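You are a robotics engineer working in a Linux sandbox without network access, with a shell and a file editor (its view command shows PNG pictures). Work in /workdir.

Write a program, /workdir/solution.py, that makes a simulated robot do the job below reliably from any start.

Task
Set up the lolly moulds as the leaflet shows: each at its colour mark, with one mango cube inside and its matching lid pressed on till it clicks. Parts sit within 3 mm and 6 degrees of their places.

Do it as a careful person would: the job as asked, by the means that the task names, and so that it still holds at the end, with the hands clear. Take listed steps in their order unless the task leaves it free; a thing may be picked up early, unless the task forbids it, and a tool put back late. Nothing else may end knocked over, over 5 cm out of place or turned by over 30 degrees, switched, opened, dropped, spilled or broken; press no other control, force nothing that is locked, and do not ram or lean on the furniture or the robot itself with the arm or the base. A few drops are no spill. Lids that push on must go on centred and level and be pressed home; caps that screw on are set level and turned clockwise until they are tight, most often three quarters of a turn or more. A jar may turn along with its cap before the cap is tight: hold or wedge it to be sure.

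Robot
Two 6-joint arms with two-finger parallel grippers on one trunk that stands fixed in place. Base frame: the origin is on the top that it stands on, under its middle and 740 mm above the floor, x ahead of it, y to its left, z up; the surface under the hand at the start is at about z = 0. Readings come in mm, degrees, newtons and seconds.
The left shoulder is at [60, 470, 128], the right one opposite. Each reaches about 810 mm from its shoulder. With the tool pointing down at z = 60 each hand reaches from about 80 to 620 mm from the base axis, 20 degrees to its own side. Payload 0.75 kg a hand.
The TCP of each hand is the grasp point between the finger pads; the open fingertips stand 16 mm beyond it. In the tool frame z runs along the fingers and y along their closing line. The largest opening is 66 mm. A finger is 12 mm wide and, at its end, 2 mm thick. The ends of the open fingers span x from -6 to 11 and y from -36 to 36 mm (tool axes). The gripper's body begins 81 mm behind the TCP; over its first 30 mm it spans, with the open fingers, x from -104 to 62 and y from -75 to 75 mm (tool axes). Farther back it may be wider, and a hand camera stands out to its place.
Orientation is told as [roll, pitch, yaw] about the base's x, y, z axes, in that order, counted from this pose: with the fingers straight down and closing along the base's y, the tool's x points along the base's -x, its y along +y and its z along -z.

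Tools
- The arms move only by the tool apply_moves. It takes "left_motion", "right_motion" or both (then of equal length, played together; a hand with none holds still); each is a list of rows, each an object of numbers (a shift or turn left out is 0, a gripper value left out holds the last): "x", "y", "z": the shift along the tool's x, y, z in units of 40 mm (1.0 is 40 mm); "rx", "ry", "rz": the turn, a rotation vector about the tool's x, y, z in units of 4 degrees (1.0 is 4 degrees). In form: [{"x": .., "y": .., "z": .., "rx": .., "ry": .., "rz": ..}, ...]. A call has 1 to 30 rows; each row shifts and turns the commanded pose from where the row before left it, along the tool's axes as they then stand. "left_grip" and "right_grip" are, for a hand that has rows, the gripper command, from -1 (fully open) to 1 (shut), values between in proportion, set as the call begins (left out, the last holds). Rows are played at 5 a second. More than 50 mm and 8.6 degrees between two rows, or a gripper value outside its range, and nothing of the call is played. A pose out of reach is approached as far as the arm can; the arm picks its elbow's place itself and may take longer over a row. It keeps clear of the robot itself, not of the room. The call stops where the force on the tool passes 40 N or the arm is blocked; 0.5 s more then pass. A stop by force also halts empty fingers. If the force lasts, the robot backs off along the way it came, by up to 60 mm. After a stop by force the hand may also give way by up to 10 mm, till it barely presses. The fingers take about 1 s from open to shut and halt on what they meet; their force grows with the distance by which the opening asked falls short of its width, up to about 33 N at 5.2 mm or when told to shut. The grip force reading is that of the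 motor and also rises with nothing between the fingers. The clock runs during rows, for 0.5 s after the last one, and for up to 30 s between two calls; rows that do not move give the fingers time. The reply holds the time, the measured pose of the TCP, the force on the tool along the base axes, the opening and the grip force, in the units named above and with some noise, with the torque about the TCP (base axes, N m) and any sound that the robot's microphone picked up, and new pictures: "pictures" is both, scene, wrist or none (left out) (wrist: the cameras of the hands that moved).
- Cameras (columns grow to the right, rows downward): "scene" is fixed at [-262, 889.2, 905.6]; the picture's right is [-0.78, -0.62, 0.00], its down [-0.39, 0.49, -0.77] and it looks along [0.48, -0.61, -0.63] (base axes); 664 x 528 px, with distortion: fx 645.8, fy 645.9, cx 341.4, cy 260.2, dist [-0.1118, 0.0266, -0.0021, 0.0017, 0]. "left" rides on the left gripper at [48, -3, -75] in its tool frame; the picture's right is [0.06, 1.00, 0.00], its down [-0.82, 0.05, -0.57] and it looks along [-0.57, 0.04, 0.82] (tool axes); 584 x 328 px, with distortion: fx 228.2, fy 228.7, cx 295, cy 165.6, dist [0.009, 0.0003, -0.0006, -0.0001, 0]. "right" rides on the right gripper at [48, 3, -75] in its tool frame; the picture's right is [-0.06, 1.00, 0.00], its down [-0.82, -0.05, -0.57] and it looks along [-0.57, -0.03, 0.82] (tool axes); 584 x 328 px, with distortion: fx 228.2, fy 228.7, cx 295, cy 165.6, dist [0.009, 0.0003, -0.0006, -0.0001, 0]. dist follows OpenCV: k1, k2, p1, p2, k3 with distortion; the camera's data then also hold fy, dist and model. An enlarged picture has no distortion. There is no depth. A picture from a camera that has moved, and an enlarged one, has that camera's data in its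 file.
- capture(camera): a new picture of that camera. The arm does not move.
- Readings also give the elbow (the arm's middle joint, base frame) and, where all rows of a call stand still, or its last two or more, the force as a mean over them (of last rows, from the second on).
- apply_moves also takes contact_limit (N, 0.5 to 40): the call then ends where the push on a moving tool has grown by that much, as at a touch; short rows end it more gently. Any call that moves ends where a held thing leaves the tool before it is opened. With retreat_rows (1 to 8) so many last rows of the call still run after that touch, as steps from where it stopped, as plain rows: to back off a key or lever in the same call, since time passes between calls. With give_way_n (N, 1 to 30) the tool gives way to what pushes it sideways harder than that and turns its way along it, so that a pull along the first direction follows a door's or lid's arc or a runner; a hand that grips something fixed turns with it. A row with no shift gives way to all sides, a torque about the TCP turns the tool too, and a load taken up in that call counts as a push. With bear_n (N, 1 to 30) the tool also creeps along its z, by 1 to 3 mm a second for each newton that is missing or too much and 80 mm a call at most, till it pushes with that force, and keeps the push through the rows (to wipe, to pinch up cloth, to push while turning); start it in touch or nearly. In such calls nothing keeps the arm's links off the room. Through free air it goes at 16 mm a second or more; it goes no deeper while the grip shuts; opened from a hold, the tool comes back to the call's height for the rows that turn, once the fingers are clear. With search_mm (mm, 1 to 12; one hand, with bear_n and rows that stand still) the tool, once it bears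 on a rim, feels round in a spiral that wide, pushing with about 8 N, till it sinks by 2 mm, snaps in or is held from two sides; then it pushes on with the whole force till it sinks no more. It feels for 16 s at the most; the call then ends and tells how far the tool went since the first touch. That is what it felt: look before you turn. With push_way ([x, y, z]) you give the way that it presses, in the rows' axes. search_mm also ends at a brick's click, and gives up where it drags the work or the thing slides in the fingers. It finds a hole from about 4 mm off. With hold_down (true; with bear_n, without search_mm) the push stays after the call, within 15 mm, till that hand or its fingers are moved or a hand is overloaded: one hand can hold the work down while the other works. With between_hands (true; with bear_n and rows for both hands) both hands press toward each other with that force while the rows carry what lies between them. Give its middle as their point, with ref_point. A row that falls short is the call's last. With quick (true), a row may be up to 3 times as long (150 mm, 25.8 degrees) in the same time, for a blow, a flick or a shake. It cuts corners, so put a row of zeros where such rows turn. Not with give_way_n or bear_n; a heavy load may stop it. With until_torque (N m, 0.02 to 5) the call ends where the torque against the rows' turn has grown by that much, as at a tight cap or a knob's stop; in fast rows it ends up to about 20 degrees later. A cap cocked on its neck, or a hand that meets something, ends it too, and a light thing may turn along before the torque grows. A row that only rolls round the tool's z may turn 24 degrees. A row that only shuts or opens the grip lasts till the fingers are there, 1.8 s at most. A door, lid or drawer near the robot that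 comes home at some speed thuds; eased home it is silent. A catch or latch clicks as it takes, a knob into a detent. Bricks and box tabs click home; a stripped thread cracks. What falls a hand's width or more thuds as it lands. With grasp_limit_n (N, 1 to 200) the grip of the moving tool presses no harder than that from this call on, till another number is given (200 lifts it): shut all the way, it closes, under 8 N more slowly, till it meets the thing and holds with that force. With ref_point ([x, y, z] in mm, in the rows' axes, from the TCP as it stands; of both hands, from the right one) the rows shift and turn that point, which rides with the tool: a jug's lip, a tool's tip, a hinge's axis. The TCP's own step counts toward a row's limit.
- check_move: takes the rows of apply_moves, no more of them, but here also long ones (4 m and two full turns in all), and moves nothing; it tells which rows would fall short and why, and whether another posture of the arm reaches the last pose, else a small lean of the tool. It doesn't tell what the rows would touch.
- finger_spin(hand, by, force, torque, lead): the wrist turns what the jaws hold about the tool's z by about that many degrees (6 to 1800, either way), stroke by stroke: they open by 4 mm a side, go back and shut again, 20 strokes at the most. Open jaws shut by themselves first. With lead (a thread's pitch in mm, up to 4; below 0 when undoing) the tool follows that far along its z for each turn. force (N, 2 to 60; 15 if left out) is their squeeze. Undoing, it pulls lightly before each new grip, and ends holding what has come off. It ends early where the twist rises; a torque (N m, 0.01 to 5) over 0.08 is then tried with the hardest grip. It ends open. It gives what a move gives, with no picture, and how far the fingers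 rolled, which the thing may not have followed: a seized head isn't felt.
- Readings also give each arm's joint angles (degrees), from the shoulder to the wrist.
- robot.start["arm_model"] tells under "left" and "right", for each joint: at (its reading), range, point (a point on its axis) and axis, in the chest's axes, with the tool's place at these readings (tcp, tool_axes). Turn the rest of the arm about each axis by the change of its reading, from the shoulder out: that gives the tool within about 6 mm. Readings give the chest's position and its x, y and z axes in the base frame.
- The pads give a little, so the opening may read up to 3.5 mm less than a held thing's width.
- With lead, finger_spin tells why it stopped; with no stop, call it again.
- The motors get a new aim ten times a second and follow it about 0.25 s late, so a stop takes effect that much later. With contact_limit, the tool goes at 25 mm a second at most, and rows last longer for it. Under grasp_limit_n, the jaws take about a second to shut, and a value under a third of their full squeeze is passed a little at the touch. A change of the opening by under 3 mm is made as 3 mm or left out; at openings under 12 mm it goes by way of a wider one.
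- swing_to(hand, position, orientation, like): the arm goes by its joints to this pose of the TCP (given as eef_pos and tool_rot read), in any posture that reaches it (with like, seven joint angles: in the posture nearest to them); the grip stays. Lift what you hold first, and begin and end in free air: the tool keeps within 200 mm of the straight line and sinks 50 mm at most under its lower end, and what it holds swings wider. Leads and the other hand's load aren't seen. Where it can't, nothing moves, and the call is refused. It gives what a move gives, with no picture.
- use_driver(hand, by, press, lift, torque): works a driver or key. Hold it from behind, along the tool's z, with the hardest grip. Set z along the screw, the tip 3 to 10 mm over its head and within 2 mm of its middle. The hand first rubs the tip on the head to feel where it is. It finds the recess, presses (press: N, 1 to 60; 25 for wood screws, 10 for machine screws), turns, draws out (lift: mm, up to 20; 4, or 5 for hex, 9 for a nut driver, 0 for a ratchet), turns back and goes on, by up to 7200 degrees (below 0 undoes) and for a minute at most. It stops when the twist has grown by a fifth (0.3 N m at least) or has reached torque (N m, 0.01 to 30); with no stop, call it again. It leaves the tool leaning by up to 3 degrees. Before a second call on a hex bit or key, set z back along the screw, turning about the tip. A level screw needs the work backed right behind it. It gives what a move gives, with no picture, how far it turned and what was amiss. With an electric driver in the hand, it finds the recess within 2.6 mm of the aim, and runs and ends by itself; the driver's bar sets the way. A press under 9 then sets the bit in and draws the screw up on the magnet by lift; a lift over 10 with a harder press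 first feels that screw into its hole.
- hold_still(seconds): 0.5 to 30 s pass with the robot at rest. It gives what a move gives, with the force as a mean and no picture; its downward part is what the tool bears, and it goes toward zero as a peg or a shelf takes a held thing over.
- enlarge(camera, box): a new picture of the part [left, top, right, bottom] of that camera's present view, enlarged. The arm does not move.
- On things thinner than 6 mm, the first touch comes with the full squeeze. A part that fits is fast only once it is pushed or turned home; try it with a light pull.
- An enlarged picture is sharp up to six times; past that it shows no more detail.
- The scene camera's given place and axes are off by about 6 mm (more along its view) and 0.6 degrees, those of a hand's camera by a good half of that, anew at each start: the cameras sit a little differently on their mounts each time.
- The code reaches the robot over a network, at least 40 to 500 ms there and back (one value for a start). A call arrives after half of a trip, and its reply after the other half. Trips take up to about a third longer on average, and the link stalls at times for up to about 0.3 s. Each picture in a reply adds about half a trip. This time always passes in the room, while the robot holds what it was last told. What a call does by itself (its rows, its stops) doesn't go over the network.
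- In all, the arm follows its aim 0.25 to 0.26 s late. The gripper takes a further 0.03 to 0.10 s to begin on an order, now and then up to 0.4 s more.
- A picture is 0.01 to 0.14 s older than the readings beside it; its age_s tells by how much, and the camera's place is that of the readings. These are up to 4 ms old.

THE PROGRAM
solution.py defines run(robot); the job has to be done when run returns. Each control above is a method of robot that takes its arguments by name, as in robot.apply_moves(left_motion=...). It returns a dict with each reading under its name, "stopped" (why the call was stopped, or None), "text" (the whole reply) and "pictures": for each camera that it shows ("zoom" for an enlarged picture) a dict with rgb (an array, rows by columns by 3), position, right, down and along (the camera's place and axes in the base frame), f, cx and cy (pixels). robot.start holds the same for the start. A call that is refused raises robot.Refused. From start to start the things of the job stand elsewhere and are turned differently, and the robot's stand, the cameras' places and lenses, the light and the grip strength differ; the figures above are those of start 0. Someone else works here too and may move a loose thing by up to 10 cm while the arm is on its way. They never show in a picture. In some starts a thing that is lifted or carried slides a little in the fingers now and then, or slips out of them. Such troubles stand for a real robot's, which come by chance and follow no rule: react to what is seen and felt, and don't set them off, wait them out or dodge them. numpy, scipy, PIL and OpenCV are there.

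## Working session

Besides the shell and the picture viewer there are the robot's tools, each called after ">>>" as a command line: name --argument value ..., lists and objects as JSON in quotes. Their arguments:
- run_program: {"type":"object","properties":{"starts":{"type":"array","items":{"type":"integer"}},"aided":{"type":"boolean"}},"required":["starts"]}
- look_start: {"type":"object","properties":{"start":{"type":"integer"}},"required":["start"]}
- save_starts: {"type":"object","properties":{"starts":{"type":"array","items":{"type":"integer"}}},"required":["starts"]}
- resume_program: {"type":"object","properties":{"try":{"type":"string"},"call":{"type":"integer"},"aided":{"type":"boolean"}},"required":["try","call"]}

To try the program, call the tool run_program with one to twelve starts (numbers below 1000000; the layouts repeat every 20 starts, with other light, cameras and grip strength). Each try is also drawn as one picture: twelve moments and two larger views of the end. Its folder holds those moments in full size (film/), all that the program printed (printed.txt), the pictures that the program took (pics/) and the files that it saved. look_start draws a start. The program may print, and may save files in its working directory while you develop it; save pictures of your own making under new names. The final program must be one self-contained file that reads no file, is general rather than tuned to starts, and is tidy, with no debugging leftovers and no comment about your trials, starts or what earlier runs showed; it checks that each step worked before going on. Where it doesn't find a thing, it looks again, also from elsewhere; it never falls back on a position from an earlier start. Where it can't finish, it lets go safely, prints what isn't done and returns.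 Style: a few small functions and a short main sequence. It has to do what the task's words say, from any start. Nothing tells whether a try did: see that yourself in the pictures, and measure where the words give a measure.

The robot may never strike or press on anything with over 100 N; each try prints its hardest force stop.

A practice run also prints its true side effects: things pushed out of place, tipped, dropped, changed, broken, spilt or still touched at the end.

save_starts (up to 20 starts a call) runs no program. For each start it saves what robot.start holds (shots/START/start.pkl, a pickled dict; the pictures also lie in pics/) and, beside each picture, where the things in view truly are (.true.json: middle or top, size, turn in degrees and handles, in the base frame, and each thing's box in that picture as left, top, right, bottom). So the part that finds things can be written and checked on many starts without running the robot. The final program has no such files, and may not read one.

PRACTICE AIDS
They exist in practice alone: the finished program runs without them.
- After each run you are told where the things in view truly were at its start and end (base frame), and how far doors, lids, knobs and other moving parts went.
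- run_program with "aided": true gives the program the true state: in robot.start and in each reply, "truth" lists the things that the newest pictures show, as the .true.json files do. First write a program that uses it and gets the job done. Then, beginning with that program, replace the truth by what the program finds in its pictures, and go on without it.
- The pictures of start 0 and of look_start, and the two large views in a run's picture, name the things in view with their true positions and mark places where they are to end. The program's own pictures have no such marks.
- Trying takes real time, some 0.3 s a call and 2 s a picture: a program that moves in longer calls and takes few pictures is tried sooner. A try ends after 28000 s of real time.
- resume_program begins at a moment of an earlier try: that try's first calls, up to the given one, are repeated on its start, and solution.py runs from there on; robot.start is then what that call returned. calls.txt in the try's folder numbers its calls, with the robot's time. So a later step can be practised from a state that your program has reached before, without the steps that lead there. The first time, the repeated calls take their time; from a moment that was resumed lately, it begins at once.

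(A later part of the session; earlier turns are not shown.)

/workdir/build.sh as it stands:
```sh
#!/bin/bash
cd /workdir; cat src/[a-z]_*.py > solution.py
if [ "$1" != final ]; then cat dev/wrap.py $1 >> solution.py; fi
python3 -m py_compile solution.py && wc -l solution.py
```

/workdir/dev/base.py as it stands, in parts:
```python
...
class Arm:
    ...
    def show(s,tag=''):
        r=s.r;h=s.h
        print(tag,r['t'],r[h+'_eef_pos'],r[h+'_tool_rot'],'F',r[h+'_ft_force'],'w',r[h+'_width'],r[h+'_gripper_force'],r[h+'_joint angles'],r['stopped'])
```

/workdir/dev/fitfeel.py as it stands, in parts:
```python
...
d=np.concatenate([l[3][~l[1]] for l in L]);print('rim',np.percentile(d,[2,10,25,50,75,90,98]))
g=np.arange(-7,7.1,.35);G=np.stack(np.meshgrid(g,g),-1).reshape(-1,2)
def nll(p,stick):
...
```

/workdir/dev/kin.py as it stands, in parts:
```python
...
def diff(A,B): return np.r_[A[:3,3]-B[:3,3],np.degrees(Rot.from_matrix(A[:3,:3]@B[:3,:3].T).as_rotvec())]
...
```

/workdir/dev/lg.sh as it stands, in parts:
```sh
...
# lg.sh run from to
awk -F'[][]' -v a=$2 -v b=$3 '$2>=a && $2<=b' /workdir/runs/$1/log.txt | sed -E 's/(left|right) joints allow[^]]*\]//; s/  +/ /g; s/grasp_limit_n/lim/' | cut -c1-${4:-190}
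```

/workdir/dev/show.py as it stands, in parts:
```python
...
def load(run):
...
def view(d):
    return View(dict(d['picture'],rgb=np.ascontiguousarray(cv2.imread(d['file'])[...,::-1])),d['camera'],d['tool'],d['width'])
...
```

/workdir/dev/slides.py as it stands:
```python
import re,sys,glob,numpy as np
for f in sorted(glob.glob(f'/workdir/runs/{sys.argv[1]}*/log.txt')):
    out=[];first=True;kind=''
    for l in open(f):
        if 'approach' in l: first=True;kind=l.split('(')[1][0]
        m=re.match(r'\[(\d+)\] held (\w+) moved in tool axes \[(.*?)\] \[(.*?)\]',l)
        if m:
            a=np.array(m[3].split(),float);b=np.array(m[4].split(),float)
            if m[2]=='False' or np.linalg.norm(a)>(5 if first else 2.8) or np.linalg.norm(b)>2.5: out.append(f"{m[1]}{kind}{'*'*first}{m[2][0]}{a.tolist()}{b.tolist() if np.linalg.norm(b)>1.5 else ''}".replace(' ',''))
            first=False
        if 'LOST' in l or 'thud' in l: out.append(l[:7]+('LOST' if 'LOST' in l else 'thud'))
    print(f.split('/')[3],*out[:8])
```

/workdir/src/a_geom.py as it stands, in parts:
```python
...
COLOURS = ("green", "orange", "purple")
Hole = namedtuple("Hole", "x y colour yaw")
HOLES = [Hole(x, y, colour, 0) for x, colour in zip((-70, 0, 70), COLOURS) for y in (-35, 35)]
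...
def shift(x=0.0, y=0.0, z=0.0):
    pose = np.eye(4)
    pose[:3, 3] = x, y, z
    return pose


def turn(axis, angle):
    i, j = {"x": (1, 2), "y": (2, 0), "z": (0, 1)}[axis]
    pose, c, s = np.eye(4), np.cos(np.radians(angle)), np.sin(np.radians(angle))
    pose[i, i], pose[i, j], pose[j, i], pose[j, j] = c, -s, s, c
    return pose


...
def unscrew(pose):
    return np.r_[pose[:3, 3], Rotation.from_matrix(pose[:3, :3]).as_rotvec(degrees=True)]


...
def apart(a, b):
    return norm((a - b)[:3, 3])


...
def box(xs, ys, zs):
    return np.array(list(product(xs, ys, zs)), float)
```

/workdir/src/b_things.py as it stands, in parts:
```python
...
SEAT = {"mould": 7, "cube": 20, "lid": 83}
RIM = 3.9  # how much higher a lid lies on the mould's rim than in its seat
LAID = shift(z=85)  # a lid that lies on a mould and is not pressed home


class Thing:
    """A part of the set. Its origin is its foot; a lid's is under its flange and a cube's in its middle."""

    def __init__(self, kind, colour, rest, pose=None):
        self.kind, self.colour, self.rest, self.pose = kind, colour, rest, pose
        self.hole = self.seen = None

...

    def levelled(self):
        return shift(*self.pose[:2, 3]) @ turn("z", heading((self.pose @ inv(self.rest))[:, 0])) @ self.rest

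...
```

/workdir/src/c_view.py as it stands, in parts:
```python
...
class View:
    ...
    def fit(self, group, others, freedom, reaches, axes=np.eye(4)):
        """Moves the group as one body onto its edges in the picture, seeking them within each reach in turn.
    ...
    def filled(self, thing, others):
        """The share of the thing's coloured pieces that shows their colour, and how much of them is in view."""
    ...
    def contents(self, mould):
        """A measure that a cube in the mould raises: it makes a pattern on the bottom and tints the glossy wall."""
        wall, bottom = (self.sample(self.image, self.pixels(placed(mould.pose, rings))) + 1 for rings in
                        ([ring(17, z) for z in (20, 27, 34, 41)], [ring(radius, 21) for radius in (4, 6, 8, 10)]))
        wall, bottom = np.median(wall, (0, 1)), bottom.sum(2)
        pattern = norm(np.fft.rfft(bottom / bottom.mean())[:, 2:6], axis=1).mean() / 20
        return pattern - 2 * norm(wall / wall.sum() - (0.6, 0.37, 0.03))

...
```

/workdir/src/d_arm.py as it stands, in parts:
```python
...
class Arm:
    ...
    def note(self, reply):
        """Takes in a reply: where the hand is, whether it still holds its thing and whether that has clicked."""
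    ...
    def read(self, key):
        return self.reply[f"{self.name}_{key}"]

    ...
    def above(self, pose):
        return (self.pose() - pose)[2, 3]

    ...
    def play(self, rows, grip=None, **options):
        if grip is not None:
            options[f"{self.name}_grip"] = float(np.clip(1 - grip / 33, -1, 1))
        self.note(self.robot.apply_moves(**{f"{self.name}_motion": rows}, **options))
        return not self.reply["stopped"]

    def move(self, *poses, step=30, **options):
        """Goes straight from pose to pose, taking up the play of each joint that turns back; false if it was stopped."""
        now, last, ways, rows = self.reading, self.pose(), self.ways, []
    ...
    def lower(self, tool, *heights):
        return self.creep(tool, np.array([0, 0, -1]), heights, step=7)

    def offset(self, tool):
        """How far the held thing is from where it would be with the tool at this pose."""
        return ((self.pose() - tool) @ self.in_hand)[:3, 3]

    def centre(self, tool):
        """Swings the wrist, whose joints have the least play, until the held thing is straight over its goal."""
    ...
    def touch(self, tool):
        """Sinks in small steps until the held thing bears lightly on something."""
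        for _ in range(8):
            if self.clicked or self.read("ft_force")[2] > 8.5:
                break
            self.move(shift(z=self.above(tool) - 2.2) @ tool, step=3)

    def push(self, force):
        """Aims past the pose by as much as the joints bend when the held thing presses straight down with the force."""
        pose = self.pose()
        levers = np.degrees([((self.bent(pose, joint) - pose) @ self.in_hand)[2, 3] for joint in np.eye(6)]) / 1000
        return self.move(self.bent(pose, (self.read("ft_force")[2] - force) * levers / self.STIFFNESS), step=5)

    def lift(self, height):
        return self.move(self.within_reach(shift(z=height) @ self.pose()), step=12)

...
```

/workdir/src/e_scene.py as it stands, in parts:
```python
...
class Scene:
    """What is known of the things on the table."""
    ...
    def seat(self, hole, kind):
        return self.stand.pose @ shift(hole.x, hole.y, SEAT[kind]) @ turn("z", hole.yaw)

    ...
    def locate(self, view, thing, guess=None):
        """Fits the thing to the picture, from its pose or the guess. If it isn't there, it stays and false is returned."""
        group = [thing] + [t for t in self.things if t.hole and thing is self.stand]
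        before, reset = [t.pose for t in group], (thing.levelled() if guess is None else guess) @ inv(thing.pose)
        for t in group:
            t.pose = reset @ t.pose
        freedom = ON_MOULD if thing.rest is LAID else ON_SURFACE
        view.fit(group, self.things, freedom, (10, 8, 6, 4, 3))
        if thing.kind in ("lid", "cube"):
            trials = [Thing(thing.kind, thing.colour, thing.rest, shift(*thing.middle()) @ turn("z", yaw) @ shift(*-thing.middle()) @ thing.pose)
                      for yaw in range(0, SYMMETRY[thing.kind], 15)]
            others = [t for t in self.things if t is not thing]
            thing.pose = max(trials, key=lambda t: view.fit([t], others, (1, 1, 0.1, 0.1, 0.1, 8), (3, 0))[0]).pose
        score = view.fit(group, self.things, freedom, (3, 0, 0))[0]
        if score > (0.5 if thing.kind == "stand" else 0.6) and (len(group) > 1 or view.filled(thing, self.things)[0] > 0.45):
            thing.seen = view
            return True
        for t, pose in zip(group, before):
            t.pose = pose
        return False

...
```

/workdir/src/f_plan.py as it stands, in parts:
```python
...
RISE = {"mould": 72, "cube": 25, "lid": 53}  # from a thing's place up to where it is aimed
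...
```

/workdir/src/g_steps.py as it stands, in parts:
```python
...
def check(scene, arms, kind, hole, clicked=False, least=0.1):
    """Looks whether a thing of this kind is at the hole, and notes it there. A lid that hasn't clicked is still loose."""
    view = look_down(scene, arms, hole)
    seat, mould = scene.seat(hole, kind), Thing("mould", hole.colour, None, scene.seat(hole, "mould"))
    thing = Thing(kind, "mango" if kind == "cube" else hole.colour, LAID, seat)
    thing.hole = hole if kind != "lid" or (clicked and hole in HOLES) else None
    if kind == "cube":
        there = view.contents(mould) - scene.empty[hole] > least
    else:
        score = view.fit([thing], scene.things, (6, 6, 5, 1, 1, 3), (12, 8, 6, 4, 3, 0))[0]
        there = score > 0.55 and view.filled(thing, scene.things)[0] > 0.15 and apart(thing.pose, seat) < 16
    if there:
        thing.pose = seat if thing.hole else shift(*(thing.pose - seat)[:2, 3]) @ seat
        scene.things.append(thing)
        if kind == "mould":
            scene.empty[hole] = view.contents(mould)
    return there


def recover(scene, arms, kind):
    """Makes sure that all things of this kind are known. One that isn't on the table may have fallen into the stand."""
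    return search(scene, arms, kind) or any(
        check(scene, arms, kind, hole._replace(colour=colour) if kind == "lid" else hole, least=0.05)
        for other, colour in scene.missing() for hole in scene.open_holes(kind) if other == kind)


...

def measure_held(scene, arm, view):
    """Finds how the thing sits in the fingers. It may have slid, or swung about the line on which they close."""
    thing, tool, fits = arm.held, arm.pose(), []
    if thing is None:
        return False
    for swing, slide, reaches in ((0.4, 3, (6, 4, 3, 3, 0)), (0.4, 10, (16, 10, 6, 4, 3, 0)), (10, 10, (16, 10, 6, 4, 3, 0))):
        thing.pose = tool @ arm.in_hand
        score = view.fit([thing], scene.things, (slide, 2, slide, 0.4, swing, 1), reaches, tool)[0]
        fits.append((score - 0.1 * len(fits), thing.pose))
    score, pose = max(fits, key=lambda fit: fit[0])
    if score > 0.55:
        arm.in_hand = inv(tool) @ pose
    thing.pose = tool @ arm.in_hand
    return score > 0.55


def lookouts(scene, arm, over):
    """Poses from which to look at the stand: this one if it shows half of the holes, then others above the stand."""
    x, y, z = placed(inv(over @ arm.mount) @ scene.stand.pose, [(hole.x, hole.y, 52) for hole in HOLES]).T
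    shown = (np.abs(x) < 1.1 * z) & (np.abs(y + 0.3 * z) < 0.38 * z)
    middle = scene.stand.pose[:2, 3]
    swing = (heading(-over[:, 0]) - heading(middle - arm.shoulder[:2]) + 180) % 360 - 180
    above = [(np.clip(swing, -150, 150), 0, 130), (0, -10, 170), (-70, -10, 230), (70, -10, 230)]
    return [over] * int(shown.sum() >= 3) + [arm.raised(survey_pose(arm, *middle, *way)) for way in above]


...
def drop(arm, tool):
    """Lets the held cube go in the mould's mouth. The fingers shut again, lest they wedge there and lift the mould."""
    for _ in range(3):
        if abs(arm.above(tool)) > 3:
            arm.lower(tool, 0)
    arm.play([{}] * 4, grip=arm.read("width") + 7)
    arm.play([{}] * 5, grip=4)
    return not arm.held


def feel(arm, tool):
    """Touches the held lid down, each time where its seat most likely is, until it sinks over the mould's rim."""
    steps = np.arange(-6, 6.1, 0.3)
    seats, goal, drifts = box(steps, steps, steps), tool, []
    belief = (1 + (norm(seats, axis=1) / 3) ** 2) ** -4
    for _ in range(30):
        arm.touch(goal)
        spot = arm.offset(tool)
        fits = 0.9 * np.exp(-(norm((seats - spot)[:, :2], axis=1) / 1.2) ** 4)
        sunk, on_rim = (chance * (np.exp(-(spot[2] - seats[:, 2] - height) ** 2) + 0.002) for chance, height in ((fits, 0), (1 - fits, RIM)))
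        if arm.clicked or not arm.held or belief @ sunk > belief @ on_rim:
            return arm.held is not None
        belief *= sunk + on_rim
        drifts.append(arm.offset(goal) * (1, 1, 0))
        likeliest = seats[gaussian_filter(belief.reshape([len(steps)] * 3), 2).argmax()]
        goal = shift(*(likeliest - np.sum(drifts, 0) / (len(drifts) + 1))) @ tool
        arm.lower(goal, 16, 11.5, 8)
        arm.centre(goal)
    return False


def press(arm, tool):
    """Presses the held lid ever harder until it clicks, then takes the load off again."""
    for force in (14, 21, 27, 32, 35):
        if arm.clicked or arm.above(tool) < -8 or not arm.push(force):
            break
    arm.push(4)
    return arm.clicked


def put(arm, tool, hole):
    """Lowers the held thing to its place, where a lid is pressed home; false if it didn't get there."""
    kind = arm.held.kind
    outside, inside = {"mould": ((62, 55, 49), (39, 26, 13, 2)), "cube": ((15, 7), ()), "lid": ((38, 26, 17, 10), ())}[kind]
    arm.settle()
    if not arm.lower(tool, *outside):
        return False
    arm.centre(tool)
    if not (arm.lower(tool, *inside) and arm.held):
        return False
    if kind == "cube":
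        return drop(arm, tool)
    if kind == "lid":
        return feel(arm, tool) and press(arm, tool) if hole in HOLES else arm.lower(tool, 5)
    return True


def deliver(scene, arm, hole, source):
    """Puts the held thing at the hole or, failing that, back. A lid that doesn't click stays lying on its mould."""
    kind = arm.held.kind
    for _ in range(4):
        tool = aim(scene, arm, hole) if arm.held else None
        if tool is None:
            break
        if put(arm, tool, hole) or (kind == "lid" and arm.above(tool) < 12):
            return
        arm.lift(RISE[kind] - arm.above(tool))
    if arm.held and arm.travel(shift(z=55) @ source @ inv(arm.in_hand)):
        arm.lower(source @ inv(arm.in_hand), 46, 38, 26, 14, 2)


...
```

View /tmp/z.png

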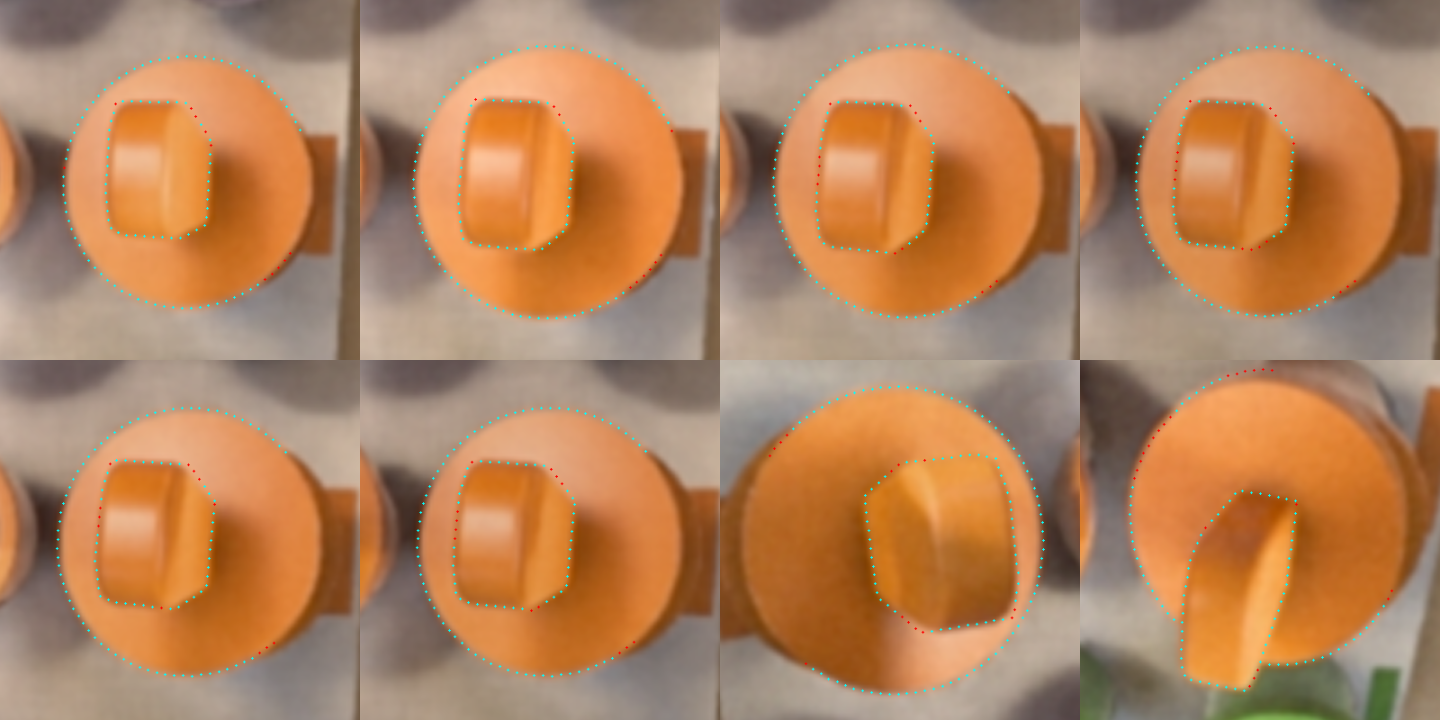

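```bash
cd /workdir; python3 - <<'E'
import re
def sub(f,a,b):
    s=open(f).read(); assert s.count(a)==1,(f,a); open(f,'w').write(s.replace(a,b))
B,G='src/b_things.py','src/g_steps.py'
sub(B,'''RIM = 3.9  # how much higher a lid lies on the mould's rim than in its seat
LAID = shift(z=85)  # a lid that lies on a mould and is not pressed home
''','''RIM = 3.7  # how much higher a lid lies on the mould's rim than in its seat
LAID = shift(z=85)  # a lid that lies on a mould and is not pressed home
ASKEW = [turn("z", way) @ shift(6, 0, 4) @ turn("y", 10) @ turn("z", -way) for way in range(0, 360, 45)]  # how it may lean there
''')
sub(B,'''    def levelled(self):
        return shift''','''    def resting(self):
        """The nearest pose in which it rests."""
        if self.rest is LAID:
            return self.pose
        return shift''')
sub('src/e_scene.py','thing.levelled()','thing.resting()')
s=open(G).read()
a=s.index('    thing = Thing(kind, "mango" if kind == "cube"'); b=s.index('def recover(')
s=s[:a]+'''    home = hole if kind != "lid" or (clicked and hole in HOLES) else None
    things = [Thing(kind, "mango" if kind == "cube" else hole.colour, LAID, seat @ way, home) for way in [shift()] + ASKEW * (not home)]
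    if kind == "cube":
        thing, there = things[0], view.contents(mould) - scene.empty[hole] > least
    else:
        scores = [view.fit([t], scene.things, (6, 6, 5, 2, 2, 3), (12, 8, 6, 4, 3, 0))[0] * (apart(t.pose, seat) < 15) for t in things]
        thing = things[int(np.argmax(scores))]
        there = max(scores) > 0.55 and view.filled(thing, scene.things)[0] > 0.15
    if there:
        thing.pose = seat if home else shift(z=(seat - thing.pose)[2, 3] + 3) @ thing.pose
        scene.things.append(thing)
        if kind == "mould":
            scene.empty[hole] = view.contents(mould)
    return there


'''+s[b:]
a=s.index('def measure_held('); b=s.index('def lookouts(')
s=s[:a]+'''def measure_held(scene, arm, view):
    """Finds how a mould or lid sits in the fingers. It may have slid, or swung about the line on which they close."""
    thing, tool, fits = arm.held, arm.pose(), []
    if thing is None or thing.kind == "cube":
        return thing is not None
    for sunk, slide, swing, doubt in ((0, 4, 0.4, 0), (7, 4, 0.4, 0.01), (0, 10, 0.4, 0.1), (0, 10, 10, 0.2)):
        thing.pose = shift(z=-sunk) @ tool @ arm.in_hand
        score = view.fit([thing], scene.things, (slide, 2, slide, 0.4, swing, 1), (1.6 * slide, slide, 0.6 * slide, 4, 3, 0), tool)[0]
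        fits.append((score - doubt, thing.pose))
    score, pose = max(fits, key=lambda fit: fit[0])
    if score > 0.55:
        arm.in_hand = inv(tool) @ pose
    thing.pose = tool @ arm.in_hand
    return score > 0.55


'''+s[b:]
s=s.replace('''        if abs(arm.above(tool)) > 3:
            arm.lower(tool, 0)
''','''        if abs(arm.above(tool)) < 3 or not arm.lower(tool, 0):
            break
''')
a=s.index('def feel('); b=s.index('def put(')
s=s[:a]+'''def press(arm, tool):
    """Presses the held lid ever harder until it clicks, then takes the load off again."""
    for force in (14, 21, 27, 32, 35):
        if arm.clicked or arm.above(tool) < -8 or not arm.push(force):
            break
    arm.push(4)
    return arm.clicked


def feel(arm, tool):
    """Touches the held lid down, each time where its seat most likely is, and presses it home where it sinks over the rim."""
    steps = np.arange(-7, 7.1, 0.25)
    seats, goal, drifts, last = box(steps, steps, [0]), tool, [], np.array([0, 0, RIM])
    for _ in range(20):
        arm.touch(goal)
        spot = arm.offset(tool)
        if not arm.held or ((arm.clicked or spot[2] < last[2] - 2.3) and press(arm, goal)):
            break
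        if not drifts or spot[2] > last[2] + 2.3:
            # The search begins anew if the lid has slid in the fingers or its last touch was in the seat after all.
            belief = (1 + (norm((seats - last)[:, :2], axis=1) / 2) ** 2) ** -2
        belief *= 1 - 0.9 * np.exp(-(norm((seats - spot)[:, :2], axis=1) / 1.5) ** 2)
        drifts.append(arm.offset(goal) * (1, 1, 0))
        likeliest = seats[gaussian_filter(belief.reshape(len(steps), -1), 3).argmax()] + (0, 0, spot[2] - RIM)
        goal, last = shift(*(likeliest - np.sum(drifts, 0) / (len(drifts) + 1))) @ tool, spot
        arm.lower(goal, 16, 11.5, 8)
        arm.centre(goal)
    return arm.clicked


'''+s[b:]
s=s.replace("return feel(arm, tool) and press(arm, tool) if hole","return feel(arm, tool) if hole")
s=s.replace('''    """Puts the held thing at the hole or, failing that, back. A lid that doesn't click stays lying on its mould."""''','''    """Puts the held thing at the hole or, failing that, back."""''')
s=s.replace('''        if put(arm, tool, hole) or (kind == "lid" and arm.above(tool) < 12):
            return
        arm.lift(RISE[kind] - arm.above(tool))''','''        if put(arm, tool, hole):
            return
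        arm.lift(max(20, RISE[kind] - arm.above(tool)))''')
open(G,'w').write(s)
sub(B,'''    def __init__(self, kind, colour, rest, pose=None):
        self.kind, self.colour, self.rest, self.pose = kind, colour, rest, pose
        self.hole = self.seen = None''','''    def __init__(self, kind, colour, rest, pose=None, hole=None):
        self.kind, self.colour, self.rest, self.pose, self.hole = kind, colour, rest, pose, hole
        self.seen = None''')
E
grep -n "levelled" -r src dev/*.py | head; ./build.sh; cat dev/lib.py | head -20
cat > dev/checkall.py <<'E'
import sys,re
src=open('/workdir/dev/show.py').read().split("if __name__")[0]; exec(src)
np.set_printoptions(precision=1,suppress=True,linewidth=200)
col={c[0]:c for c in COLOURS};from collections import Counter;C=Counter()
for r in sorted(glob.glob('/workdir/runs/'+sys.argv[1]+'*')):
    r=os.path.basename(r);D=load(r);k=None
    for l in open(f'/workdir/runs/{r}/log.txt'):
        m=re.match(r'\[\d+\] look (\d+)',l)
        if m: k=int(m[1])
        m=re.match(r'\[(\d+)\] check \((\w+) H(\S+),(\S+),(\w),(\d+) ?(\w*)\) -> (\w+)',l)
        if not m: continue
        d=D['views'][k];sc=Scene();sc.things=things(d);hole=Hole(int(m[3]),int(m[4]),col[m[5]],int(m[6]));v=view(d)
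        look_down=lambda *a:v
        kind='lid' if m[2]=='cube' else m[2];seat=sc.seat(hole,kind)
        sc.things=[t for t in sc.things if not(t.kind==kind and apart(t.pose,seat)<20)]
        got=check(sc,None,kind,hole,m[7]=='True');C[m[2],m[7],m[8],got]+=1
        if (m[2]=='cube' and got) or (m[2]!='cube' and str(got)!=m[8]) or (got and not sc.things[-1].hole): print(r,k,m[2],m[8],got,unscrew(inv(seat)@sc.things[-1].pose))
print(C)
E
python3 dev/checkall.py 020
cat > /tmp/t9.py <<'E'
s=open('/workdir/dev/fitfeel.py').read(); exec(s[:s.index("g=np.arange")])
rr=np.concatenate([np.diff(z)[~s[1:]&~s[:-1]] for _,s,_,z in L]);rs=np.concatenate([np.diff(z)[s[1:]&~s[:-1]] for _,s,_,z in L])
print(len(rr),np.sort(rr)[:6],np.sort(rr)[-4:]);print(len(rs),np.sort(rs)[-8:])
E
python3 /tmp/t9.py
```

```text
1121 solution.py
import glob,sys,pickle,json,time,os
exec(''.join(open(f).read() for f in sorted(glob.glob('/workdir/src/[a-z]_*.py'))))
sys.path.insert(0,'/workdir/dev')
from mont import mont
np.set_printoptions(precision=1,suppress=True,linewidth=200)
def overlay(v,groups,others,k=2,gamma=.8):
    im=cv2.resize((255*(v.image[...,::-1].clip(0,255)/255.)**gamma).astype(np.uint8),None,fx=k,fy=k,interpolation=cv2.INTER_CUBIC)
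    for g in groups:
        P,n,l=v.outline(g,others)
        if len(P)==0: continue
        u=v.pixels(P);o,c=v.edges(u,n,l,2)
        for a,b,d in zip(u,o,c): cv2.circle(im,tuple(np.round((a+.5)*k-.5).astype(int)),1 if k>1 else 0,(255,255,0) if abs(b)<1 and d>.25 else (0,0,255),-1)
    return im
def mkview(p,cam,fing):
    v=View(p,cam,cam@shift(z=-1e4),66);v.fingers=fing;return v
020_start25 92 lid True True [-2.9 -1.8  3.   2.4 -2.7  0.6]
020_start28 98 lid True True [-0.8  0.7  3.   1.  -0.6 -0.6]
020_start28 115 lid False True [  0.2   5.6   3.  -10.3   1.9  -0.2]
020_start28 160 lid False True [  0.2   5.7   3.  -10.2   1.4  -0.9]
020_start28 169 lid False True [ -0.3   7.9   2.9 -10.6   0.5  -1.3]
020_start28 214 lid False True [ -0.2   7.9   2.9 -10.6   0.7  -1.1]
020_start28 264 lid False True [ -0.2   8.    2.9 -10.6   1.   -1.5]
020_start28 314 lid False True [ -0.2   7.9   2.9 -10.6   0.7  -1.5]
020_start28 362 lid True True [ -0.2   7.9   3.  -10.9   1.6  -1.3]
020_start33 122 lid True True [ 1.   0.2  3.  -0.9 -1.1  1.3]
020_start41 95 lid True True [-0.8  0.7  3.  -5.1 -0.4  0.6]
020_start41 107 lid True True [-0.4  0.   3.   0.4  0.9  1.1]
Counter({('mould', 'False', 'True', np.True_): 72, ('cube', 'False', 'True', np.False_): 72, ('lid', 'True', 'True', np.True_): 72, ('lid', '', 'False', np.False_): 9, ('lid', 'False', 'True', np.True_): 5, ('lid', '', 'False', np.True_): 4, ('lid', 'False', 'False', np.True_): 2, ('lid', '', 'True', np.True_): 1})
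lo [-1.5  -1.04 -0.1   0.5   1.2   2.28  5.82]
rim [2.7 3.1 3.4 3.7 4.  4.3 4.9]
294 [-1.4 -1.2 -1.1 -1.  -0.7 -0.7] [1.  1.1 1.1 1.5]
69 [-2.9 -2.9 -2.9 -2.8 -2.7 -2.6 -2.  -1.8]
```

```bash
cd /workdir; python3 - <<'E'
def sub(f,a,b,n=1):
    s=open(f).read(); assert s.count(a)==n,(f,a); open(f,'w').write(s.replace(a,b))
sub('src/g_steps.py','last[2] - 2.3','last[2] - 2'); sub('src/g_steps.py','last[2] + 2.3','last[2] + 2')
sub('src/d_arm.py','''        self.note(self.robot.apply_moves(**{f"{self.name}_motion": rows}, **options))
''','''        try:
            self.note(self.robot.apply_moves(**{f"{self.name}_motion": rows}, **options))
        except self.robot.Refused:
            return False
''')
E
ls runs | wc -l; grep -h -E "STOP" runs/*/log.txt | sed -E 's/.*STOP //; s/[0-9.]+/N/g; s/(left|right)/X/g' | cut -c1-110 | sort | uniq -c | sort -rn | head; grep -c -E "thud|LOST" runs/*/log.txt | grep -v ":0"; grep -h -o -E "heard: [a-z ,]+" runs/*/log.txt | sort | uniq -c; python3 dev/slides.py 01 | head -40
```

```text
68
     44 stopped in row N (X hand): it sank and bears again, or is held from two sides; the commanded pose is now the m
     22 stopped in row N (X hand): the force on the tool passed its limit at N N (the readings are from after the stop
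runs/013_start6/log.txt:1
runs/020_start26/log.txt:1
    194 heard: snap
     32 heard: snap stopped in row 
     31 heard: snap stops so far
      1 heard: thud
012_start12
012_start16
012_start3 372l*T[0.3,1.3,-1.4][0.2,-3.1,0.8] 427l*T[0.5,3.2,-2.0][0.2,-2.9,0.7] 453l*T[0.0,1.7,-2.2][0.1,-3.5,0.4]
012_start5 438l*T[0.9,-0.7,-2.0][0.6,-2.1,2.3] 455lT[-0.7,-0.3,-2.9][0.0,-1.9,0.4] 534lT[0.6,0.1,-2.9] 551lT[-0.3,-0.1,-3.4][0.1,-4.0,1.8] 602l*T[0.4,0.5,-1.5][0.3,-3.8,2.3] 638lT[0.5,0.6,-3.4]
012_start6 423l*F[0.0,0.0,0.0] 440lT[-1.2,-0.6,-3.4] 495l*F[0.0,0.0,0.0] 539l*T[-1.5,-1.4,-3.3][-0.1,-4.3,0.6]
012_start8 159m*T[1.2,0.2,-5.0] 367c*F[0.0,0.0,0.0] 389c*T[-1.6,1.2,6.5][0.0,-4.2,-0.7] 447l*T[1.8,1.2,6.3] 463lT[-3.7,-0.5,-3.6] 484lT[-0.4,0.3,-3.2] 504lT[-1.1,-0.7,-3.8] 580lT[-0.5,0.1,-3.3]
013_start1 372cT[1.0,0.9,2.7] 451l*T[-1.8,1.3,9.5][-0.0,-9.6,0.0] 453lT[3.2,-0.9,-0.3] 481l*T[-1.1,0.1,8.6][0.1,-7.7,-0.4] 483lT[2.8,-0.6,-0.4] 513lT[-1.1,-3.4,1.3] 551l*T[-0.9,2.2,7.5][-1.3,-3.5,3.4] 553lT[0.0,-1.3,-5.6][0.4,7.0,-1.9]
013_start12 155mT[1.2,2.0,1.6] 465l*T[-0.9,-1.4,8.1][-0.1,-2.3,0.6] 494lF[0.0,0.0,0.0] 509lF[0.0,0.0,0.0] 524lF[0.0,0.0,0.0] 557l*T[-1.4,-0.8,7.3] 572lT[-5.5,1.1,-12.6][-0.2,-10.7,0.4]
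013_start15 185mT[-2.5,1.0,0.8] 447l*T[-2.5,-1.7,6.9][-0.2,-3.4,0.9] 475lF[0.0,0.0,0.0] 488lF[0.0,0.0,0.0] 501lF[0.0,0.0,0.0]
013_start16 352cT[3.9,-0.3,-9.5][0.1,3.9,-1.6]
013_start18
013_start6 [344]  thud 537lT[-0.0,-0.4,-5.3] 570lT[-2.3,-3.0,5.9][0.5,-4.4,1.3] 609lT[-2.2,-2.9,-0.9][0.1,-6.0,-0.2]
013_start8 222mT[-0.3,3.6,-0.1] 469l*T[1.6,-0.8,-4.5][0.3,2.6,0.4] 472lT[-1.4,3.4,3.3][-0.3,-3.7,1.9] 555lT[2.0,-3.4,1.6]
013_start9 428c*T[1.8,-0.4,-6.1][0.0,2.1,-0.8] 459lT[-2.1,-2.0,1.2] 499lT[-1.8,-2.7,-2.1][-0.2,-5.4,-1.4] 540lT[1.9,2.9,1.8] 579lT[2.5,3.5,0.4]
014_start20 494lT[0.7,0.5,3.9] 812lT[0.2,-0.0,6.6]
014_start21 590l*T[-0.0,-2.2,-5.5] 807l*T[-1.5,-0.8,-6.7]
014_start22
014_start27
014_start31 117mT[-0.4,-0.2,3.2] 439cF[0.0,0.0,0.0]
014_start32
014_start33 631l*T[-1.9,0.5,0.0][-0.1,-7.7,-0.2] 786lT[-0.6,0.0,-3.1] 869lT[-0.2,-0.2,4.2] 1169lT[-0.1,-0.0,4.3] 1629lT[-0.0,-0.1,-2.7][0.0,-5.9,0.0] 1666lT[0.1,-0.1,-3.4][-0.0,-7.1,-0.0]
014_start34 786lT[0.6,-0.0,5.4]
014_start35 822l*T[0.2,-1.7,-1.1][0.0,15.5,-0.1]
014_start37 418c*T[3.5,-0.7,-5.9] 837l*T[1.5,-1.1,-4.2][-0.1,-7.2,-0.1] 880lT[-0.7,0.3,-4.1]
014_start38 453c*T[4.4,-0.7,-6.5] 483l*T[-2.6,-2.0,-5.0] 486lT[0.3,-0.2,4.0]
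014_start39
016_start20
016_start23 419c*T[3.8,-1.2,-4.9] 485c*T[4.4,-0.4,-6.3]
016_start24 295mT[-4.8,-0.0,4.0][0.2,-10.6,-0.3] 366cT[4.0,-0.1,-7.9] 400cT[3.1,0.3,-8.1]
016_start27 675l*T[-1.1,-1.5,-6.8] 678lT[0.4,0.3,3.0]
016_start30
016_start31 329cT[-5.7,-0.0,16.4] 360cT[4.1,-0.0,-10.7] 598lT[-0.7,-0.1,3.6]
016_start33 231mT[-1.9,0.1,-2.2][0.0,-3.5,-0.2] 441c*T[2.3,0.0,-7.1] 506cT[1.6,-0.5,-4.1] 1199lT[-0.3,-0.0,6.0] 1428lT[-0.3,-0.1,5.8]
016_start35
016_start36 152mT[-3.0,-0.2,-0.8] 416cT[1.4,0.6,-3.3] 448c*T[0.7,0.0,-6.9] 521c*F[0.0,0.0,0.0] 791l*T[1.7,2.6,-4.3]
016_start37 627c*T[3.3,-0.6,-4.5]
016_start38 488cT[1.4,-1.1,-2.7]
016_start39
```

```bash
cd /workdir; ./build.sh; cp -r src old/src_021
```

```text
1124 solution.py
```

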